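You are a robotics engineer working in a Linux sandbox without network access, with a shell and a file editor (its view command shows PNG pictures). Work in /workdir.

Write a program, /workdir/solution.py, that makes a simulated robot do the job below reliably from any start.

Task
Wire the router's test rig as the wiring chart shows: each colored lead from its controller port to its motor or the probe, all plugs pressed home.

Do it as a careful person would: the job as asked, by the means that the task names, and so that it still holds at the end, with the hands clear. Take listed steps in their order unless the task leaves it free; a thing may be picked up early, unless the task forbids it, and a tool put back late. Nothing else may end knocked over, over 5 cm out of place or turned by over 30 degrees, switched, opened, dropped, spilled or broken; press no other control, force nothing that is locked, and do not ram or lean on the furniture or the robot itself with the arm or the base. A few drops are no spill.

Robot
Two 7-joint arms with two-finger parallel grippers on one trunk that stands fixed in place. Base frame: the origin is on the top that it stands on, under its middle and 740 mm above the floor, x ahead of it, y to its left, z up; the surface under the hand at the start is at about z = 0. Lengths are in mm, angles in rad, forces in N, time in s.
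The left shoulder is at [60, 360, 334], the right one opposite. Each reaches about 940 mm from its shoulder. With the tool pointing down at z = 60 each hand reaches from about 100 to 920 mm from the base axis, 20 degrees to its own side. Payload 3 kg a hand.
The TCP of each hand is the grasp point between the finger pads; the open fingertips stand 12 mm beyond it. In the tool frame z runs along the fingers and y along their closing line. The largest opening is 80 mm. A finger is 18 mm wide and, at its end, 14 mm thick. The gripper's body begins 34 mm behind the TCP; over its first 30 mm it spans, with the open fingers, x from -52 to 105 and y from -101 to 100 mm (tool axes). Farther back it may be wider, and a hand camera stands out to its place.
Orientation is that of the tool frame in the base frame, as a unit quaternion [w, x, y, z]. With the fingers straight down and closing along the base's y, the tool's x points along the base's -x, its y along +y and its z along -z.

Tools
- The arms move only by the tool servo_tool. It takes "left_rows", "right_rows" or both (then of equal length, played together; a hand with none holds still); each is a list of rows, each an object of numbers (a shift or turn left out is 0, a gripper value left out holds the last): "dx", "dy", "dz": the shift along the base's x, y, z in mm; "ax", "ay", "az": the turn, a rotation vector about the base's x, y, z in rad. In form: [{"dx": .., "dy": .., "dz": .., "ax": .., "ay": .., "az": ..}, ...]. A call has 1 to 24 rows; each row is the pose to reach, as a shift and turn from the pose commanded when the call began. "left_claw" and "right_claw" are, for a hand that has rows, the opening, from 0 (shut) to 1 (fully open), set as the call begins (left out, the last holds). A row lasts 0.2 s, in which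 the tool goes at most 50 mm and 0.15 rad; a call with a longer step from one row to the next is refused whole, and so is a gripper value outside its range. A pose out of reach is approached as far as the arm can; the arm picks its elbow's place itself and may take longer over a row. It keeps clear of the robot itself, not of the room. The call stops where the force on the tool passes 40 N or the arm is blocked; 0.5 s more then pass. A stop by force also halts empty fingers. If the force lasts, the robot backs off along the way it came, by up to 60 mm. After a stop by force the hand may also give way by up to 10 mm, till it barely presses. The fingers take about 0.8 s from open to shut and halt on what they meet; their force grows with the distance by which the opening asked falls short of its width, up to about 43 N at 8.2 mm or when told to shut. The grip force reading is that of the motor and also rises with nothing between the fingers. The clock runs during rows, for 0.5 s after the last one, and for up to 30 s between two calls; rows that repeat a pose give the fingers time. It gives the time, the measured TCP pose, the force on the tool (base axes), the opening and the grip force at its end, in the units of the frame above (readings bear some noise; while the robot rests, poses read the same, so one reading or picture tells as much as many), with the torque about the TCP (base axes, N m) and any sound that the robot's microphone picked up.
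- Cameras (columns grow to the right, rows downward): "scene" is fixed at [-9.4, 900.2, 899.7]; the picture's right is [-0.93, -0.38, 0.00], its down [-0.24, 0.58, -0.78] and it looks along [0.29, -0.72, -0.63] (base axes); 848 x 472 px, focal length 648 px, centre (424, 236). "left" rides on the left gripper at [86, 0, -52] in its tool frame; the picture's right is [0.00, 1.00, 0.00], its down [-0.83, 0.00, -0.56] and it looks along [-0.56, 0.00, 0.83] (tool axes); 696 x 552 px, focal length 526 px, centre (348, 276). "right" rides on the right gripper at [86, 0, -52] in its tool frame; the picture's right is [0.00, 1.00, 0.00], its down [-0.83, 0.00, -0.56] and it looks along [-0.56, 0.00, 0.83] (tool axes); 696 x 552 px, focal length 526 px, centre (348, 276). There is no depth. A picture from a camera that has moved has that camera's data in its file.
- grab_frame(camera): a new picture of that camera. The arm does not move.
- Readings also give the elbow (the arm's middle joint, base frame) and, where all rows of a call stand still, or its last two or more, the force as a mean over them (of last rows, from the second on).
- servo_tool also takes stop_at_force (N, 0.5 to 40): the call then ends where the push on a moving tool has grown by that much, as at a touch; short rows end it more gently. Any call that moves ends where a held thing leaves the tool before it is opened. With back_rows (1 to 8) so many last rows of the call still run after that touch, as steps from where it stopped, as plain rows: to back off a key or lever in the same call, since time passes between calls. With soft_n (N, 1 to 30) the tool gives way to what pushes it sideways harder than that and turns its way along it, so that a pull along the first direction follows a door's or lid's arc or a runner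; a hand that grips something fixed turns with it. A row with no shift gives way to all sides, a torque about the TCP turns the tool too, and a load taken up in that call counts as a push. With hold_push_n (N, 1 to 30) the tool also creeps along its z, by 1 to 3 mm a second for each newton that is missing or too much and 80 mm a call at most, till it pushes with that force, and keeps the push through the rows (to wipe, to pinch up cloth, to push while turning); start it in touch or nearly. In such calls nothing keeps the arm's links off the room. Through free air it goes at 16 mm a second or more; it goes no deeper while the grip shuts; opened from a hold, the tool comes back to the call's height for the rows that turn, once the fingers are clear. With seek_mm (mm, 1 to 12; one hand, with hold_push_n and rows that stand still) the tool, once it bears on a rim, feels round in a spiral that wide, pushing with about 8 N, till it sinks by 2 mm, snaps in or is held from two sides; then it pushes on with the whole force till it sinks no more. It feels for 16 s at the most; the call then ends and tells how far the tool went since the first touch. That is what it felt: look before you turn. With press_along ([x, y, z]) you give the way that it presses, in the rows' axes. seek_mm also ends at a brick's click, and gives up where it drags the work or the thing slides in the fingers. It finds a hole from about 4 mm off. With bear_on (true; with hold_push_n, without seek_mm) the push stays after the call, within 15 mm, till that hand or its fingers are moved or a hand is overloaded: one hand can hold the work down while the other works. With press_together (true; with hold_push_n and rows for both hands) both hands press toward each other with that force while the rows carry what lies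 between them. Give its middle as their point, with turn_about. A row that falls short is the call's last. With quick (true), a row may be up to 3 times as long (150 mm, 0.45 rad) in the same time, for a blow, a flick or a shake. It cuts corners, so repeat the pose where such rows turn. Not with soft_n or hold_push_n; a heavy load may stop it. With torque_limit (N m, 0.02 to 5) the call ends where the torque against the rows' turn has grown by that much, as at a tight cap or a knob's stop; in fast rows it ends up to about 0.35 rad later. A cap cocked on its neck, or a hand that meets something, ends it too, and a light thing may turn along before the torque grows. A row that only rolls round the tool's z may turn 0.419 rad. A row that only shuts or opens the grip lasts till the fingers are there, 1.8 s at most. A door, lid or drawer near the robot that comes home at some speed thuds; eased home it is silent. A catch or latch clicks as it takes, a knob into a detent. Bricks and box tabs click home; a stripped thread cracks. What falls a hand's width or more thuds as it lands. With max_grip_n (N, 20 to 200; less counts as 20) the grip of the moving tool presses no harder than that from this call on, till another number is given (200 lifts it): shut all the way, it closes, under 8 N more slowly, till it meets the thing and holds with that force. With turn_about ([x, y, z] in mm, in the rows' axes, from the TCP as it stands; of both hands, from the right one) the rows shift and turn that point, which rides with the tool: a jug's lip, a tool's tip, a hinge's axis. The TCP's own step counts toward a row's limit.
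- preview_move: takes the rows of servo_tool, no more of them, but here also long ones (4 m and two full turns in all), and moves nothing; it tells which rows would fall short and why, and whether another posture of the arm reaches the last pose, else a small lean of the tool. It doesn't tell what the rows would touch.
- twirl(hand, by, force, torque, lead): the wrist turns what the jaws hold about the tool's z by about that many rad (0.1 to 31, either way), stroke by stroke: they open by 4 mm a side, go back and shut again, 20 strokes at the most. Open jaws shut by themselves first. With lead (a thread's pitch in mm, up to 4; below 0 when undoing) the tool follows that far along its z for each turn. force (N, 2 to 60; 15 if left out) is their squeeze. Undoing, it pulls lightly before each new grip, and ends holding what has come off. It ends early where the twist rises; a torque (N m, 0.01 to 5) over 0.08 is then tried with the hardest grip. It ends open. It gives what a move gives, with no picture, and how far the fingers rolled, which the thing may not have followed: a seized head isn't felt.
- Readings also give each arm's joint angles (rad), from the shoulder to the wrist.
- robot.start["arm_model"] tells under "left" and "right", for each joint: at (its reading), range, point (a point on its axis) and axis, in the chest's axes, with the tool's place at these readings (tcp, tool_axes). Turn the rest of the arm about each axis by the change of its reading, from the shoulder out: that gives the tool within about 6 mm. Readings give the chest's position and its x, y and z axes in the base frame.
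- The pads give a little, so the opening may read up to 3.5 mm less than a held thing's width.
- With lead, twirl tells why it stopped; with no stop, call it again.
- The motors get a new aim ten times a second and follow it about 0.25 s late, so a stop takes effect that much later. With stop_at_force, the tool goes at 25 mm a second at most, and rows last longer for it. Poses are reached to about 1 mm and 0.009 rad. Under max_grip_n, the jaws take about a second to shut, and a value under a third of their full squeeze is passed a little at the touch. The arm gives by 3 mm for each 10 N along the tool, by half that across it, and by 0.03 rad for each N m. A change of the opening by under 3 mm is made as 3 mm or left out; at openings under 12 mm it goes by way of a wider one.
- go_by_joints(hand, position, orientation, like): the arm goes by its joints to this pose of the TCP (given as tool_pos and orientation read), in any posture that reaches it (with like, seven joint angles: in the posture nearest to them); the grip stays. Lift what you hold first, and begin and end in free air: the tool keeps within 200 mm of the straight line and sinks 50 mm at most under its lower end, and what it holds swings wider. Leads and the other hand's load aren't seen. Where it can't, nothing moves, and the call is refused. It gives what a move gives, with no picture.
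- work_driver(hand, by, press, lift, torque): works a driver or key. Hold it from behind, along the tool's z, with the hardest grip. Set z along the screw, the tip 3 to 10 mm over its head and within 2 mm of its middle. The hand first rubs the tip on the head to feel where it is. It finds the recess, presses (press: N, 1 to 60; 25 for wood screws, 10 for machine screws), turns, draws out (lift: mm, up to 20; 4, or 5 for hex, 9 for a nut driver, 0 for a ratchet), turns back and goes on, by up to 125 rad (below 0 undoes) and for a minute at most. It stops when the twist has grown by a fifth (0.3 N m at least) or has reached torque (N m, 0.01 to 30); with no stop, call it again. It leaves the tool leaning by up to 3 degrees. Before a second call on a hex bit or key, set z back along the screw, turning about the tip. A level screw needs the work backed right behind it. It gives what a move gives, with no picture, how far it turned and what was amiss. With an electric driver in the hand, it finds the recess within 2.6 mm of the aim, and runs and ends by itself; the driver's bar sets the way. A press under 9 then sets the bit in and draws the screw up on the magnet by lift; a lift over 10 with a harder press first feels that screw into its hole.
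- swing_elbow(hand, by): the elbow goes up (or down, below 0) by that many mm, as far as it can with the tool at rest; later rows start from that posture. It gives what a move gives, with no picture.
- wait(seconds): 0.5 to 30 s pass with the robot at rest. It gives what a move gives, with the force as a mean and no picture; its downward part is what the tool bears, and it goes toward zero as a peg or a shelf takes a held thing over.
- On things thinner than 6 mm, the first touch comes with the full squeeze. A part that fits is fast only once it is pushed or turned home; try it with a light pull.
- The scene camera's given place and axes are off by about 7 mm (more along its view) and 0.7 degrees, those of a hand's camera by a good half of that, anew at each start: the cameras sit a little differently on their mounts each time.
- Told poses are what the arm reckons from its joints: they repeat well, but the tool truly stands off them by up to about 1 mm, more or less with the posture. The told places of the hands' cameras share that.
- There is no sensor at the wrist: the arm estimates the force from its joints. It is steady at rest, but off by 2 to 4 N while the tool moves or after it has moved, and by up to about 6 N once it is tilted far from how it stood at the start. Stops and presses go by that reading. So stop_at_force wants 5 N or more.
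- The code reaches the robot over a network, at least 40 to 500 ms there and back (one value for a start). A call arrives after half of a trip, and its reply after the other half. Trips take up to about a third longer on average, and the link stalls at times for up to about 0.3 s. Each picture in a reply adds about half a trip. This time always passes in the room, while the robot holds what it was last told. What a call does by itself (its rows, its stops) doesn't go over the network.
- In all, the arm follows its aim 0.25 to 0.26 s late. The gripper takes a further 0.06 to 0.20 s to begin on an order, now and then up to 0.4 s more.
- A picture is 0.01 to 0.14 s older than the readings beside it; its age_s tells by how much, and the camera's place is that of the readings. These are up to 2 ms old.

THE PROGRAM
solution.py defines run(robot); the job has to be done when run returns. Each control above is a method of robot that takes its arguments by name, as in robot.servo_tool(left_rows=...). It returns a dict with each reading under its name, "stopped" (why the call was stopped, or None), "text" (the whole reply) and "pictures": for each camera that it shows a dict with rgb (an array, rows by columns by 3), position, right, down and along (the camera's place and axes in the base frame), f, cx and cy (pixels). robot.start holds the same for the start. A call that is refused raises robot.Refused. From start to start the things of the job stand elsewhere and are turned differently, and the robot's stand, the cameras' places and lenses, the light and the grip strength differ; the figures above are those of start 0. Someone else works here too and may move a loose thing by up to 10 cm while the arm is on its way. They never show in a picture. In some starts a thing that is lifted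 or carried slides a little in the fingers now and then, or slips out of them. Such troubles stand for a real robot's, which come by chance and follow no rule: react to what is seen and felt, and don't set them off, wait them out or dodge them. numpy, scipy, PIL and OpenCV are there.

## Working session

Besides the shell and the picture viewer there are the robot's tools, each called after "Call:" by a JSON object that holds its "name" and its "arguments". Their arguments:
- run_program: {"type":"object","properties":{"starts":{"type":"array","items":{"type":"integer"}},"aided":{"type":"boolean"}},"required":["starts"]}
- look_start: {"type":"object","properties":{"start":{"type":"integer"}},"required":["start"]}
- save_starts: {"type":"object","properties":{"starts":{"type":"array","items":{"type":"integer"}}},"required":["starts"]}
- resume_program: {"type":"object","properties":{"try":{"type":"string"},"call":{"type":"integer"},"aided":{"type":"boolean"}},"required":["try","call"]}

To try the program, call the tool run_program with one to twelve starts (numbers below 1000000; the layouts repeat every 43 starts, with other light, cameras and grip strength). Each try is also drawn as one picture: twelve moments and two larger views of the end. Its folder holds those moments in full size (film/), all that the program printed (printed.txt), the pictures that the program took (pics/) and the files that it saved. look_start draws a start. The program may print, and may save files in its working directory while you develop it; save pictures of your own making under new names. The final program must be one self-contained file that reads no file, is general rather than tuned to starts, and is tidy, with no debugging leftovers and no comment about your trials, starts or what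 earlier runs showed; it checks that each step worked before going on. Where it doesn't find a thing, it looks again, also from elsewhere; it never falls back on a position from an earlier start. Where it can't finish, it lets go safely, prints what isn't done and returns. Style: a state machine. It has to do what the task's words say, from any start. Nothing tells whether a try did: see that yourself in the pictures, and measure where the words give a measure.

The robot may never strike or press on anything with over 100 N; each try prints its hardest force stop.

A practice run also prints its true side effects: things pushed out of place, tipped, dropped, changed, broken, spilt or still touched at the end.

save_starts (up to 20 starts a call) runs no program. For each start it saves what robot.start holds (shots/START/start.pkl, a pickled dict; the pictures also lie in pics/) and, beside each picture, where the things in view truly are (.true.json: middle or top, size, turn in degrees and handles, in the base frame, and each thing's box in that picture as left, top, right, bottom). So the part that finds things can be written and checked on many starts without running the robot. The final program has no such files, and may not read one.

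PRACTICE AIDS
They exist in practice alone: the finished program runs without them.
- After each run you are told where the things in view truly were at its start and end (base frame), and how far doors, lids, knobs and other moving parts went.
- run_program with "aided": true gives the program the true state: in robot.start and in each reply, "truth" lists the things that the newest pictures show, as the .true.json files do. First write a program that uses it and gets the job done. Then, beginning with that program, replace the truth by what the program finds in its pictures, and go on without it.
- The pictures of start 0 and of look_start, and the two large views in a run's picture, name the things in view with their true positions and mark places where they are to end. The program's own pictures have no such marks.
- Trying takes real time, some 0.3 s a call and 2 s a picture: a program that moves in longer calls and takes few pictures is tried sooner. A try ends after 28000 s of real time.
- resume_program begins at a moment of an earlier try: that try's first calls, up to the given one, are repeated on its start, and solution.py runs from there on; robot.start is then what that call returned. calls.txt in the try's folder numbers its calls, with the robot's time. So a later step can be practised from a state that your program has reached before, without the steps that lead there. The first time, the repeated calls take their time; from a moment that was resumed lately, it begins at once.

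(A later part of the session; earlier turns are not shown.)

View /workdir/dev/g.png

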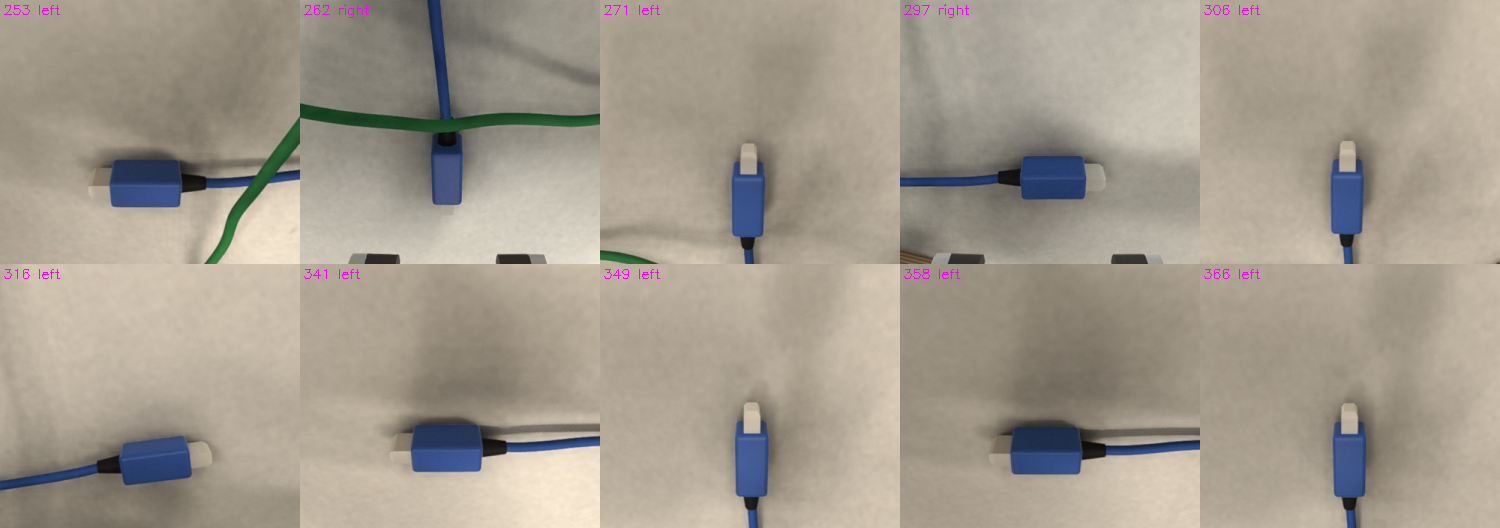

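```bash
cd /workdir; wc -l dev/src/*; cat dev/src/g_job.py
```

```text
  113 dev/src/a_head.py
   94 dev/src/b_camera.py
  210 dev/src/c_rig.py
  291 dev/src/d_plugs.py
  216 dev/src/e_arm.py
  345 dev/src/f_plan.py
  332 dev/src/g_job.py
 1601 total
# ---------------------------------------------------------------- the job

# Poses from which the rig is looked at: x, y, z, turn and lean, mirrored for the right hand.
RIG_VIEWS = [[(385, 180, 220, 0.0, 0.1), (430, 270, 135, 0.0, 0.1), (420, 230, 135, 0.7, 0.0),
              (420, 200, 135, -0.7, 0.0), (490, 230, 170, 0.0, -0.25), (430, 170, 200, -0.5, 0.0)],
             [(420, 400, 180, 0.0, 0.1), (430, 380, 135, 0.5, 0.0), (430, 340, 135, -0.5, 0.0)],
             [(400, 490, 220, 0.0, 0.1), (370, 300, 230, 0.0, 0.2), (370, 150, 260, 0.0, 0.2),
              (440, 150, 150, 0.5, 0.0)]]
# Poses from which the table is searched, in the same form.
SEARCH_VIEWS = [(400, 170, 260, 0.0, 0.25), (410, 500, 300, 0.0, 0.25), (400, 300, 280, 0.0, 0.6)]
MOST_ROUNDS = 40


class State(Enum):
    LOCATE_RIG = auto()
    SURVEY = auto()
    SEARCH = auto()
    RESEAT = auto()
    PLAN = auto()
    INSPECT = auto()
    WITHDRAW = auto()
    GRASP = auto()
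    CARRY = auto()
    MEASURE = auto()
    INSERT = auto()
    PRESS = auto()
    SET_DOWN = auto()
    DRAG = auto()
    RELEASE = auto()
    GIVE_UP = auto()
    DONE = auto()


AFTER_REFUSAL = {State.CARRY: State.SET_DOWN, State.MEASURE: State.SET_DOWN, State.INSERT: State.SET_DOWN,
                 State.INSPECT: State.RELEASE, State.GRASP: State.RELEASE, State.PRESS: State.RELEASE,
                 State.SET_DOWN: State.RELEASE, State.DRAG: State.RELEASE, State.GIVE_UP: State.DONE}


class Job:
    """The state machine. Each state is a method that returns the next state."""

    def __init__(self, robot):
        self.robot = robot
        self.arms = [Arm(robot, hand) for hand in HANDS]
        self.rig = self.planner = self.views = self.scene = None
        self.chosen = self.socket = self.held = self.goal = None
        self.rounds = self.pushes = 0

    def step(self, state):
        try:
            return getattr(self, state.name.lower())()
        except self.robot.Refused as refusal:
            print(f"A call was refused in the state {state.name}: {refusal}")
            return AFTER_REFUSAL.get(state, State.GIVE_UP)

    @property
    def arm(self):
        return self.chosen.arm

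    def failure(self, then=State.RELEASE):
        self.planner.tried.append(self.chosen)
        return then

    def move_both(self, x, y, z, heading, lean):
        return move_together(self.robot, [(arm, (np.array([x, y * arm.side, z], float),
                                                 tool_axes(heading * arm.side, lean))) for arm in self.arms])

    def go_home(self):
        """Bring both arms home, first the one that has worked."""
        return all([arm.go_home() for arm in sorted(self.arms, key=lambda arm: arm.is_at(arm.aside, 10, 0.1))])

    def make_room(self):
        """Take both arms aside, so that either can work on the other's half."""
        move_together(self.robot, [(arm, arm.aside) for arm in self.arms])

    def locate_rig(self):
        self.move_both(420, 230, max(340, *(arm.position[2] for arm in self.arms)), np.pi, 0)
        rims = []
        for poses in RIG_VIEWS:
            for x, y, z, swing, lean in poses:
                self.move_both(x, y, z, np.pi + swing, -lean)
                rims += [rim for arm in self.arms for rim in find_rims(arm.hand, arm.look())]
            self.rig = Rig(rims) if len(rims) > 12 else None
            if self.rig and self.rig.complete:
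                break
        else:
            self.rig = None
        self.move_both(430, 300, 330, np.pi / 2, 0)
        move_together(self.robot, [(arm, arm.home) for arm in self.arms])
        if not self.rig:
            return State.GIVE_UP
        for arm in self.arms:
            arm.rig = self.rig
        self.planner = Planner(self.arms, self.rig)
        return State.SURVEY

    def survey(self):
        """See from above which plugs are home and where the others lie."""
        if not self.go_home():
            return State.GIVE_UP
        self.views = [arm.look() for arm in self.arms]
        loose = [socket for socket in self.rig.sockets if self.check(socket)]
        if all(socket.filled for socket in self.rig.sockets):
            return State.DONE
        self.scene = Scene(self.views, self.rig, FAR_SLACK)
        if loose:
            self.socket = loose[0]
            return State.RESEAT
        return State.SEARCH if self.scene.missing else State.PLAN

    def check(self, socket):
        """Keep the socket as filled only if its plug has not come out; returns whether one sticks in it loosely."""
        seated = self.rig.seated(socket)
        views = {arm.hand: view for arm, view in zip(self.arms, self.views) if view.shows(seated.body, 4).all()}
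        depths = {hand: depth for hand, view in views.items() if (depth := depth_in_socket(view, seated)) is not None}
        if depths:
            socket.filled &= min([socket.depths.setdefault(hand, depth) - depth for hand, depth in depths.items()]) < 2
        else:
            socket.filled &= max((color_share(view, seated) for view in views.values()), default=1.0) > 0.3
        return bool(depths) and not socket.filled

    def search(self):
        """Look from other places, for plugs that were not seen or for a place to take hold of."""
        missing = self.scene.missing
        for pose in SEARCH_VIEWS:
            self.move_both(*pose)
            self.views += [arm.look() for arm in self.arms]
            self.scene = Scene(self.views, self.rig, FAR_SLACK)
            if missing and not self.scene.missing:
                break
        move_together(self.robot, [(arm, arm.home) for arm in self.arms])
        return State.PLAN if self.go_home() else State.GIVE_UP

    def another_round(self):
        self.rounds += 1
        return self.rounds <= MOST_ROUNDS

    def reseat(self):
        """Go to a plug that sticks loosely in its socket, to take it and press it home."""
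        seated = self.rig.seated(self.socket)
        grasps, _ = self.planner.inserting_grasps(seated.moved([-5, 0, 0, 0, 0, 0]), self.socket, np.zeros((0, 3)))
        if not grasps or not self.another_round():
            return State.GIVE_UP
        self.make_room()
        self.chosen = replace(min(grasps, key=lambda grasp: grasp.cost), plug=seated)
        above = raised(self.chosen.pose, CARRY_HEIGHT + 15)
        arrived = self.arm.travel([self.arm.gate(above), above], opening=self.chosen.opening)
        return State.GRASP if arrived else self.failure()

    def plan(self):
        """Choose the best grasp with which the arm can go all the way."""
        if not self.another_round():
            return State.GIVE_UP
        self.make_room()
        for self.chosen, self.socket, goals in itertools.islice(self.planner.choices(self.scene), 40):
            if self.rehearse(goals):
                return State.INSPECT
        return State.SEARCH if len(self.views) == len(self.arms) else State.GIVE_UP

    def rehearse(self, goals):
        """Find a goal for the chosen grasp such that the arm can get to the one and on to the other."""
        grasp, arm, lookout = self.chosen, self.arm, self.planner.lookout(self.chosen)
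        ways = ([*arm.route([arm.aim, arm.gate(lookout), lookout], least), grasp.lifted, grasp.pose] for least in SPANS)
        way = next(filter(arm.can_follow, ways), None)
        for _, self.goal in itertools.islice(goals, 0, 12, 4) if way else []:
            onward = [[]] if grasp.hold is Hold.CABLE else [
                arm.route([grasp.lifted, raised(self.goal, CARRY_HEIGHT)], least) for least in SPANS]
            if any(arm.can_follow([*way, *route, self.goal]) for route in onward):
                return True
        return False

    def inspect(self):
        """Look at the chosen place from close by, and settle the grasp on what lies there now."""
        grasp, arm, lookout = self.chosen, self.arm, self.planner.lookout(self.chosen)
        if not arm.travel([arm.gate(lookout), lookout], opening=grasp.opening):
            return self.failure()
        self.scene.refine(Scene([arm.look()], self.rig, NEAR_SLACK), grasp.pose[0])
        grasps = self.planner.like(self.scene, grasp, self.socket)
        if grasps:
            self.chosen = min(grasps, key=lambda g: g.cost)
            return State.GRASP
        is_there = any(np.linalg.norm(plug.centre - grasp.plug.centre) < 30 for plug in self.scene.of(grasp.plug.color))
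        return State.WITHDRAW if is_there else self.failure()

    def withdraw(self):
        """The closer look speaks against the grasp: plan anew with what it showed."""
        return self.failure(State.PLAN) if self.arm.go_home() else State.GIVE_UP

    def grasp(self):
        grasp, arm = self.chosen, self.arm
        position, axes = grasp.pose
        if not (arm.move([raised(grasp.pose, arm.position[2])], stride=25)
                and arm.move([(position + 16 * UP, axes)], stride=5, stop_at_force=12)):
            return self.failure()
        arm.touch_down(grasp.pose)
        if arm.position[2] > position[2] + 4.5:
            return self.failure()
        grasp.pose = arm.aim = arm.position, arm.axes
        arm.grip(0)
        if not self.holding():
            return self.failure()
        self.held, self.pushes = grasp.held, 0
        if self.planner.insertion(grasp, self.socket):
            return State.PRESS if grasp.plug.centre[2] > SOCKET_HEIGHT - 5 else State.CARRY
        self.planner.tried.append(grasp)
        return State.DRAG if grasp.hold is Hold.CABLE else State.SET_DOWN

    def holding(self):
        less, more = {Hold.SIDES: (2.2, 2.2), Hold.ENDS: (2.2, 5.5), Hold.CABLE: (3.0, 2.0)}[self.chosen.hold]
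        return -less < self.arm.width - self.chosen.width < more

    def before_socket(self, gap):
        """The tool's pose with the held plug's nose this far in front of its socket."""
        position, axes = tool_pose(self.held, self.rig.seated(self.socket))
        return position - (gap + NOSE_TIP - SEATED_DEPTH) * self.rig.axes[:, 0], axes

    def carry(self):
        arm = self.arm
        arrived = (arm.move([self.chosen.lifted], stride=30)
                   and arm.travel([raised(self.before_socket(25), CARRY_HEIGHT)], stride=30))
        if not self.holding():
            return self.failure()
        return State.MEASURE if arrived else self.failure(State.SET_DOWN)

    def measure(self):
        """See whether the plug has slid in the fingers, and if so how it lies in them now."""
        arm = self.arm
        arm.move([self.before_socket(25)], stride=15)
        if not self.holding():
            return self.failure()
        view, expected = arm.look(), self.held.carried_to(arm.position, arm.axes)
        seen = fit_held(view, expected)
        near_end = [np.sign(self.held.axes[0, 0]) * BODY[0] / 2, 0, 0]
        shift = np.linalg.norm(seen.place(near_end) - expected.place(near_end))
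        if seen.score < 0.5:
            if color_share(view, expected) < 0.7:
                return self.failure(State.SET_DOWN)
        elif self.pushes or shift > 3 or abs(seen.pitch - expected.pitch) > 0.09:
            self.held = seen.seen_from(arm.position, arm.axes)
        home = self.before_socket(SEATED_DEPTH - NOSE_TIP)
        has_room = self.rig.clearance(hand_points(home, arm.width)) > 0 and arm.ease(home) > -10
        return State.INSERT if has_room else State.SET_DOWN

    def nose_depth(self):
        return self.rig.local(self.arm.position + self.arm.axes @ self.held.place([NOSE_TIP, 0, 0]))[0]

    def clicked(self):
        return "snap" in self.arm.reply.get("heard", "")

    def levelled(self):
        """The tool's pose turned about the socket so as to level a plug that has gone in at a slant."""
        drop = self.arm.position[2] - self.before_socket(0)[0][2]
        swing = turn(self.rig.axes[:, 1], np.clip(-drop / NOSE_TIP, -0.14, 0.14))
        return self.socket.point + swing @ (self.arm.aim[0] - self.socket.point), swing @ self.arm.aim[1]

    def insert(self):
        """Feel the nose into the socket and push."""
        arm = self.arm
        arm.move([self.before_socket(8)], stride=20)
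        arm.aim = arm.position, arm.axes
        arm.move([self.before_socket(1)], stride=2.5, stop_at_force=9)
        arm.servo([arm.aim] * 2, hold_push_n=24, seek_mm=5, press_along=self.rig.axes[:, 0].tolist())
        return State.PRESS

    def press(self):
        """Press on till the plug has clicked or stands a light pull; else back off for another try."""
        arm, inward = self.arm, self.rig.axes[:, 0].tolist()
        self.pushes += 1
        if not self.clicked() and self.nose_depth() > 0.5 and self.holding():
            arm.servo([self.levelled()] * 6, hold_push_n=20, press_along=inward)
        if not self.clicked() and self.nose_depth() > 0.5 and self.holding():
            arm.servo([arm.aim] * 2, hold_push_n=30, seek_mm=3, press_along=inward)
        self.socket.filled = self.clicked()
        if not self.socket.filled and self.nose_depth() > 7:
            arm.shift(-4 * self.rig.axes[:, 0], stride=1, stop_at_force=8)
            self.socket.filled = self.nose_depth() > 7
        if self.socket.filled:
            self.socket.depths.clear()
            return State.RELEASE
        arm.aim = arm.position, arm.axes
        arm.shift(-(self.nose_depth() + 20) * self.rig.axes[:, 0], stride=8)
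        if not self.holding():
            return self.failure()
        return State.MEASURE if self.pushes < 2 else self.failure(State.SET_DOWN)

    def set_down(self):
        arm = self.arm
        if self.rig.local(arm.position)[0] > -70 and arm.position[2] > 40:
            arm.shift(-35 * self.rig.axes[:, 0], stride=15)
        arm.move([raised(arm.aim, CARRY_HEIGHT - 10)], stride=25)
        poses = itertools.islice(self.planner.resting_poses(self.scene, self.chosen, self.held, self.socket), 0, 24, 3)
        pose = next((p for _, p in poses if arm.can_follow([raised(p, CARRY_HEIGHT - 10), p])), self.chosen.pose)
        if self.holding() and arm.travel([raised(pose, CARRY_HEIGHT - 10)], stride=25):
            arm.move([(pose[0] + 10 * UP, pose[1])], stride=20)
        if self.holding():
            arm.touch_down((np.array([*arm.position[:2], pose[0][2]]), arm.axes))
        return State.RELEASE

    def drag(self):
        """Draw the cable along; one that leads out of sight is lifted high enough to clear the rig."""
        arm = self.arm
        height = 130.0 if self.rig.local(self.chosen.plug.centre)[0] > 0 else 40.0
        arm.move([raised(arm.aim, height), raised((self.goal[0], arm.axes), height)], stride=5, stop_at_force=8)
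        arm.aim = arm.position, arm.axes
        slacken = 15 * unit((self.chosen.pose[0] - arm.position) * [1, 1, 0] + 1e-6)
        arm.shift(slacken + (self.goal[0][2] - arm.position[2]) * UP, stride=5, stop_at_force=8)
        return State.RELEASE

    def release(self):
        arm = self.arm
        if arm.width < self.chosen.opening - 3:
            arm.aim = arm.position, arm.axes
            arm.grip(self.chosen.opening)
        if self.socket.filled:
            arm.shift(25 * UP - 20 * self.rig.axes[:, 0], stride=11)
        return State.SURVEY

    def give_up(self):
        if not self.rig:
            print("Not done: the rig's sockets were not all found, so no lead is plugged in.")
            return State.DONE
        self.go_home()
        for socket in self.rig.sockets:
            if not socket.filled:
                print(f"Not done: the {socket.color} lead is not plugged into {socket.name}.")
        return State.DONE


def run(robot):
    job, state = Job(robot), State.LOCATE_RIG
    while state is not State.DONE:
        state = job.step(state)
```

```bash
cd /workdir; cat dev/src/f_plan.py
```

```text
# ---------------------------------------------------------------- planning

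class Hold(Enum):
    SIDES = auto()
    ENDS = auto()
    CABLE = auto()


@dataclass
class Grasp:
    """A way to take a lead. `plug` is the plug as it will lie once the fingers have shut on it.

    `roll` is the way (1 or -1) in which a plug on edge is to be rolled about its length, or else 0.
    """
    hold: Hold
    arm: Arm
    plug: Plug
    pose: tuple
    opening: float
    width: float
    cost: float
    roll: int = 0

    @property
    def lean(self):
        return np.arcsin(self.pose[1][2, 0])

    @property
    def lifted(self):
        return raised(self.pose, CARRY_HEIGHT)

    @property
    def held(self):
        """The plug in the tool's frame: the fingers draw it to their middle."""
        held = self.plug.seen_from(*self.pose)
        return replace(held, centre=held.centre * [1, 0, 1])

    def is_like(self, other):
        return ((self.hold, self.arm, self.roll) == (other.hold, other.arm, other.roll)
                and np.trace(self.pose[1] @ other.pose[1].T) > 1 + 2 * np.cos(0.7))


def tool_pose(held, plug):
    """Where the tool is when the plug that it holds as `held` lies as `plug`."""
    axes = plug.axes @ held.axes.T
    return plug.centre - axes @ held.centre, axes


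def crowding(pose, opening, width, obstacles):
    """About how many square cm of other things lie where the fingertips come down and shut."""
    position, axes = pose
    tip = position + 12.5 * axes[:, 2]
    along, across = np.abs((obstacles - tip)[:, :2] @ unit(axes[:2, :2].T).T).T
    under = (along < 11) & (across > width / 2 - 2) & (across < opening / 2 + 17)
    return 0.06 * np.sum(under & (obstacles[:, 2] > tip[2] - 1.5))


def varied(grasps):
    """The grasps, the cheapest first, without those that differ little from a cheaper one."""
    kept = []
    for grasp in sorted(grasps, key=lambda g: g.cost):
        if not any(grasp.is_like(other) and np.linalg.norm(grasp.pose[0] - other.pose[0]) < 45 for other in kept):
            kept.append(grasp)
    return kept


class Planner:
    """Weighs the ways to take each loose plug, and the places to put one down."""

    def __init__(self, arms, rig):
        self.arms, self.rig = arms, rig
        self.tried = []

    def price(self, grasp, obstacles):
        """Add what speaks against the grasp to its cost; returns whether it can be done at all."""
        arm, poses = grasp.arm, (grasp.pose, grasp.lifted)
        if min(map(arm.ease, poses)) < 0 or self.rig.clearance(hand_points(grasp.pose, grasp.opening)) < 2.5:
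            return False
        grasp.cost += (max(map(arm.strain, poses)) + np.linalg.norm(grasp.pose[0] - arm.shoulder) / 150
                       + np.interp(crowding(grasp.pose, grasp.opening, grasp.width, obstacles),
                                   [0, 0.25, 0.7, 5], [0, 12, 65, 110]))
        for old in self.tried:
            if old.hold is grasp.hold and old.plug.color == grasp.plug.color:
                near = old.arm is grasp.arm and np.linalg.norm(old.pose[0] - grasp.pose[0]) < 30
                grasp.cost += 25 if near else 3
        return True

    def side_grasps(self, plug, obstacles):
        """Fingers on the plug's sides, the camera over its nose or its tail: the grip that can press it home."""
        grasps = []
        centre = np.array([*plug.centre[:2], max(plug.centre[2], plug.height / 2)])
        pitch = np.clip(plug.pitch, -0.25, 0.15) if centre[2] > plug.height / 2 + 1.5 else 0.0
        gripped = replace(plug, centre=centre, axes=turn(UP, plug.heading) @ turn([0, 1, 0], pitch))
        for arm, back, high in itertools.product(self.arms, (0, 1), (0, 1)):
            axes = turn(UP, plug.heading) @ turn([0, 1, 0], pitch - 0.2) @ tool_axes(back * np.pi, 0)
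            pose = gripped.place([-3, 0, 8.5 + 3.5 * high]), axes
            grasps.append(Grasp(Hold.SIDES, arm, gripped, pose, plug.width + 12, plug.width - PAD_SQUASH,
                                3 * back + high * (12 if plug.is_round else 6)))
        return [grasp for grasp in grasps if self.price(grasp, obstacles)]

    def end_grasps(self, plug, obstacles, ways):
        """Fingers on the body's two ends, over nose and tail: the hand then lies along the rig and fits beside it.

        Each of the `ways` is the hand's lean, its skew to the plug, how far it is set back, and their cost.
        """
        grasps = []
        centre = np.array([*plug.centre[:2], max(plug.centre[2], plug.height / 2)])
        for arm, side, (lean, skew, back, cost) in itertools.product(self.arms, (-1, 1), ways):
            gripped = replace(plug, centre=centre, axes=turn(UP, plug.heading + skew))
            axes = tool_axes(gripped.heading + side * np.pi / 2, lean)
            depth = 10.5 + max(6.0, np.max((gripped.nose - centre) @ axes[:, 2]))
            grasps.append(Grasp(Hold.ENDS, arm, gripped, (centre - axes @ [back, 0, depth], axes), 41.0,
                                BODY[0] - PAD_SQUASH, 30 + cost + 30 * plug.covered))
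        return [grasp for grasp in grasps if self.price(grasp, obstacles)]

    def moving_grasps(self, plug, obstacles):
        """End grasps that move the plug as it lies. A round one slips out of a grip that is much askew."""
        skews = {0: 0, 0.14: 15} if plug.is_round else {0: 0, 0.15: 6, 0.3: 12}
        stances = [(0.28, 3, 0), (0.13, 3, 0), (0.28, 6, 10), (0.5, 3, 12), (0.7, 3, 25)]
        return self.end_grasps(plug, obstacles, [(lean, skew, back, cost + skews[abs(skew)])
                                                 for lean, back, cost in stances
                                                 for skew in {*skews, *np.negative(list(skews))}])

    def rolling_grasps(self, plug, obstacles):
        """End grasps with the hand leant far over, so that leaning it the other way lays a plug on edge flat."""
        grasps = self.end_grasps(plug, obstacles, [(-0.55, 0, 3, 0), (0.82, 0, 3, 0)])
        for grasp in grasps:
            grasp.roll = int(np.sign(-grasp.lean * grasp.pose[1][:, 1] @ plug.axes[:, 0]))
            grasp.cost += 30 * sum(old.roll == grasp.roll and old.plug.color == plug.color for old in self.tried)
        return grasps

    def cable_grasps(self, scene, plug, points, costs):
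        """Fingers on the plug's cable, at any of the points that lies on the table."""
        obstacles = np.vstack([scene.obstacles(plug, but_cable=True), plug.place(FOOTPRINT)])
        grasps = []
        for point, cost in zip(points, costs):
            strand = scene.cable_at(plug.color, point)
            if strand and all(np.linalg.norm(point - socket.point) > 150 for socket in self.rig.plugged(plug.color)):
                for arm, way in itertools.product(self.arms, (0, np.pi)):
                    pose = np.array([*strand[0][:2], 13.5]), tool_axes(strand[1] + way, 0)
                    grasps.append(Grasp(Hold.CABLE, arm, plug, pose, 22.0, CABLE - PAD_SQUASH, cost))
        return [grasp for grasp in grasps if self.price(grasp, obstacles)]

    def socket_for(self, scene, plug):
        """The free socket on the same side as this end of the lead."""
        rest = [other.centre for other in scene.of(plug.color) if other is not plug] or scene.cables[plug.color]
        way = np.sign(plug.centre[1] - np.mean(rest, axis=0)[1]) if len(rest) else np.sign(plug.heading)
        return max(self.rig.free(plug.color), key=lambda socket: way * socket.point[1])

    def insertion(self, grasp, socket):
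        """The tool's pose that seats the plug so gripped, or None if the grip or the arm does not allow it."""
        if grasp.hold is not Hold.SIDES or grasp.plug.on_edge:
            return None
        pose = tool_pose(grasp.held, self.rig.seated(socket))
        return pose if grasp.arm.ease(pose) > 0 and abs(grasp.arm.swing(grasp.pose, pose)) < 3.5 else None

    def inserting_grasps(self, plug, socket, obstacles):
        """The side grasps, those that can seat the plug apart from those that can only move it."""
        seating, moving = [], []
        for grasp in self.side_grasps(plug, obstacles):
            pose = self.insertion(grasp, socket)
            grasp.cost += grasp.arm.strain(pose) / 2 if pose else 32
            (seating if pose else moving).append(grasp)
        return seating, moving

    def plug_grasps(self, plug, socket, obstacles):
        """All ways to take the plug itself."""
        grasps = [*itertools.chain(*self.inserting_grasps(plug, socket, obstacles)), *self.moving_grasps(plug, obstacles)]
        for grasp in grasps:
            grasp.cost += 35 * plug.on_edge
        return grasps + (self.rolling_grasps(plug, obstacles) if plug.on_edge else [])

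    def drag_grasps(self, scene, plug):
        points, lengths = scene.along_cable(plug.color, plug.place([-30, 0, 0]))
        some = np.flatnonzero((lengths > 20) & (lengths < 340))[::6]
        return self.cable_grasps(scene, plug, points[some], 55 + 35 * plug.on_edge + lengths[some] / 12)

    def fetch_grasps(self, scene, color):
        """Ways to draw a plug that is out of sight into the open, by the far part of its cable."""
        known = [plug.place([-30, 0, 0]) for plug in scene.of(color)] + self.tethers(color)
        points = scene.cables[color]
        if not len(points):
            return []
        start = points[np.argmin(np.linalg.norm(points - (known[0] if known else points.mean(0)), axis=1))]
        points, lengths = scene.along_cable(color, start)
        last = points[np.argmax(lengths)]
        way = unit(last - points[lengths > lengths.max() - 60].mean(0) + 1e-6)
        unseen = np.clip(LEAD_SPAN - 60 - lengths.max(), 30, 300)
        hidden = replace(lying(color, last + unseen * way, np.arctan2(way[1], way[0])), covered=True)
        some = np.flatnonzero(lengths > lengths.max() - 250)[::6]
        return self.cable_grasps(scene, hidden, points[some], 70 + (lengths.max() - lengths[some]) / 12)

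    def exposure(self, point):
        """From 0 to 1, how likely a plug at that point is to be buried under the loops before the controller."""
        return np.interp(abs(point[1] - self.rig.controller[1]), [100, 250], [1, 0])

    def in_the_way(self, scene, plug, socket):
        """What it costs that this plug and its cable will hang over other loose plugs."""
        offsets = [self.rig.local(other.centre) - self.rig.local(socket.point)
                   for other in scene.plugs if other is not plug]
        return sum(100 * (x > -115 and abs(y) < 90) + 15 * (x > -220 and abs(y) < 70) for x, y, _ in offsets)

    def choices(self, scene):
        """Grasps, each with the socket that its plug is meant for and the tool's goals, the best first.

        The controller's ends come early, and so do plugs that might get buried.
        """
        def weigh(option):
            goals = self.goals(scene, *option)
            best = next(goals, None)
            return best and (0.7 * max(0, best[0] - 25), (*option, itertools.chain([best], goals)))

        options = []
        for plug in scene.plugs:
            socket = self.socket_for(scene, plug)
            grasps = varied(self.plug_grasps(plug, socket, scene.obstacles(plug)) + self.drag_grasps(scene, plug))
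            waiting = 45 * (not socket.on_controller) - 70 * self.exposure(plug.centre)
            if grasps and self.insertion(grasps[0], socket):
                waiting += self.in_the_way(scene, plug, socket)
            options += [(grasp.cost + waiting, (grasp, socket)) for grasp in grasps]
        for color in scene.missing:
            options += [(grasp.cost, (grasp, self.rig.free(color)[0]))
                        for grasp in varied(self.fetch_grasps(scene, color))]
        return (choice for _, choice in best_first(options, weigh))

    def like(self, scene, grasp, socket):
        """The grasps that differ little from this one, as things lie in the scene."""
        if grasp.hold is Hold.CABLE:
            points = scene.cables[grasp.plug.color]
            offsets = np.linalg.norm((points - grasp.pose[0])[:, :2], axis=1)
            some = np.flatnonzero(offsets < 25)[::3]
            grasps = self.cable_grasps(scene, grasp.plug, points[some], 55 + offsets[some] / 2)
        else:
            grasps = [g for plug in scene.of(grasp.plug.color) if np.linalg.norm(plug.centre - grasp.plug.centre) < 30
                      for g in self.plug_grasps(plug, socket, scene.obstacles(plug))]
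        return [g for g in grasps if g.is_like(grasp) and g.cost < grasp.cost + 28]

    def lookout(self, grasp):
        """The pose over a grasp from which the camera sees what is to be gripped, past the rig's edge."""
        axes = leant(grasp.pose[1], np.clip(grasp.lean, 0, 0.28) - grasp.lean)
        position = np.array([*grasp.pose[0][:2], CARRY_HEIGHT + 5])
        wanted = grasp.pose[0][None] if grasp.hold is Hold.CABLE else grasp.plug.body
        for _ in range(8):
            if not self.rig.hides(position + axes @ CAMERA + 20 * self.rig.axes[:, 0], wanted).any():
                break
            position = position - 12 * self.rig.axes[:, 0]
        return position, axes

    def place_cost(self, plug, socket, obstacles):
        """How hard the next step would be if a plug lay like this: to insert it, or to roll it flat."""
        grasps = self.rolling_grasps(plug, obstacles) if plug.on_edge else self.inserting_grasps(plug, socket, obstacles)[0]
        offsets = np.abs((obstacles - plug.centre)[:, :2] @ plug.axes[:2, :2])
        crowd = np.exp(-np.maximum(offsets - [30, 14], 0).max(1) / 8) * obstacles[:, 2] / CABLE
        return min((grasp.cost for grasp in grasps), default=200) + 4 * np.sqrt(crowd.sum())

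    def tethers(self, color):
        """Where the cable of that color starts to bend, in front of the sockets that hold it."""
        return [socket.point - 80 * self.rig.axes[:, 0] for socket in self.rig.plugged(color)]

    def towing(self, scene, plug, point, length):
        """What it costs to take the lead to `point`, holding it `length` from its other end.

        If that end is plugged in, the cable must stay slack. If it is loose, it should not be drawn to the middle.
        """
        cost = sum(2 * max(0, np.linalg.norm(point - end) + 110 - length) for end in self.tethers(plug.color))
        for other in scene.of(plug.color):
            if np.linalg.norm(other.centre - plug.centre) > 30 and np.linalg.norm(other.centre - point) > length:
                towed = point + length * unit(other.centre - point)
                cost += 130 * max(0, self.exposure(towed) - self.exposure(other.centre))
        return cost

    def laying_pose(self, grasp, held, target):
        """The tool's pose that lays the held plug on the table where `target` is, and what that costs."""
        if grasp.roll:
            changes = [(-np.sign(grasp.lean) * (1.4 - less), 100 * less) for less in (0, 0.13, 0.26)]
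        else:
            changes = [(-less, 15 * less) for less in ((0, 0.17, 0.32) if grasp.hold is Hold.ENDS else (0,))]
        for change, cost in changes:
            axes = leant(tool_pose(held, target)[1], change)
            plug = held.carried_to(np.zeros(3), axes)
            pose = np.array([*(target.centre - plug.centre)[:2], -plug.body[:, 2].min()]), axes
            if (min(grasp.arm.ease(pose), grasp.arm.ease(raised(pose, 70))) > 3
                    and abs(grasp.arm.swing(grasp.pose, pose)) < np.pi
                    and self.rig.clearance(hand_points(pose, grasp.opening)) > 5):
                return pose, cost + grasp.arm.strain(raised(pose, 70))
        return None, 0

    def resting_poses(self, scene, grasp, held, socket):
        """Poses that lay the held plug down in a free place and in line with its springy cable, with their costs."""
        def weigh(point):
            heading = np.arctan2(*(point - anchor)[1::-1])
            pose, cost = self.laying_pose(grasp, held, lying(plug.color, point, heading))
            back = point + 8 * unit(plug.centre - point + 1e-6)
            sprung = (lying(plug.color, back, heading + swing, plug.on_edge and not grasp.roll) for swing in (-0.25, 0.25))
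            return pose and (cost + np.mean([self.place_cost(lain, socket, obstacles) for lain in sprung]), pose)

        plug = grasp.plug
        obstacles = scene.obstacles(plug, but_cable=True)
        points, lengths = scene.along_cable(plug.color, plug.place([-30, 0, 0]))
        anchor = points[np.argmin(np.abs(lengths - 170))] if lengths.max(initial=0) > 100 else plug.place([-200, 0, 0])
        options = []
        for x, dy in itertools.product(np.arange(-232, -99, 12), np.arange(-200, 201, 25)):
            point = np.array([self.rig.origin[0] + x, plug.centre[1] + dy, BODY[2] / 2])
            pushed = np.linalg.norm(plug.centre - anchor) - np.linalg.norm(point - anchor)
            options.append((np.linalg.norm(point - plug.centre) / 20 + abs(x + 150) / 10 + max(0, pushed) / 3
                            + self.towing(scene, plug, point, LEAD_SPAN), point))
        return best_first(options, weigh)

    def drag_goals(self, scene, grasp, socket):
        """Poses to take the held cable to, so that the plug that trails behind is easy to grip, with their costs."""
        def weigh(goal):
            way = np.linspace(start + 10 * UP, goal, 16)
            if any(grasp.arm.ease((point + 25 * UP, axes)) < 0
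                   or self.rig.clearance(hand_points((point, axes), grasp.opening)) < 2 for point in way[::-3]):
                return None
            end = plug.centre[:2]
            for point in way[:, :2]:
                end = point + min(trail, np.linalg.norm(end - point)) * unit(end - point)
            target = lying(plug.color, end, np.arctan2(*(end - goal[:2])[::-1]), plug.on_edge)
            cost = (np.mean([self.place_cost(target.moved([lag, 0, 0, 0, 0, 0]), socket, obstacles) for lag in (0, 30)])
                    + 100 * (np.linalg.norm(target.centre - plug.centre) < 40)
                    + 2 * max(0, self.rig.local(target.centre)[0] + 30))
            return cost, (goal, axes)

        plug, (start, axes) = grasp.plug, grasp.pose
        obstacles = scene.obstacles(plug, but_cable=True)
        trail = np.linalg.norm((plug.centre - start)[:2])
        leash = LEAD_SPAN - trail
        for tether in self.tethers(plug.color):
            points, lengths = scene.along_cable(plug.color, tether)
            offsets = np.linalg.norm((points - start)[:, :2], axis=1)
            leash = min(leash, 90 + lengths[offsets < 20].max(initial=np.linalg.norm(start - tether) + 30))
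        goals = [np.array([self.rig.origin[0] + x, start[1] + dy, 20.0])
                 for x, dy in itertools.product(np.arange(-255, -94, 32), np.arange(-360, 361, 30))]
        return best_first([(np.linalg.norm(goal - start) / 15 + self.towing(scene, plug, goal, leash), goal)
                           for goal in goals], weigh)

    def goals(self, scene, grasp, socket):
        """Where the tool may go with what it grips, and what that costs, the best first."""
        if grasp.hold is Hold.CABLE:
            return self.drag_goals(scene, grasp, socket)
        pose = self.insertion(grasp, socket)
        return iter([(0, pose)]) if pose else self.resting_poses(scene, grasp, grasp.held, socket)
```

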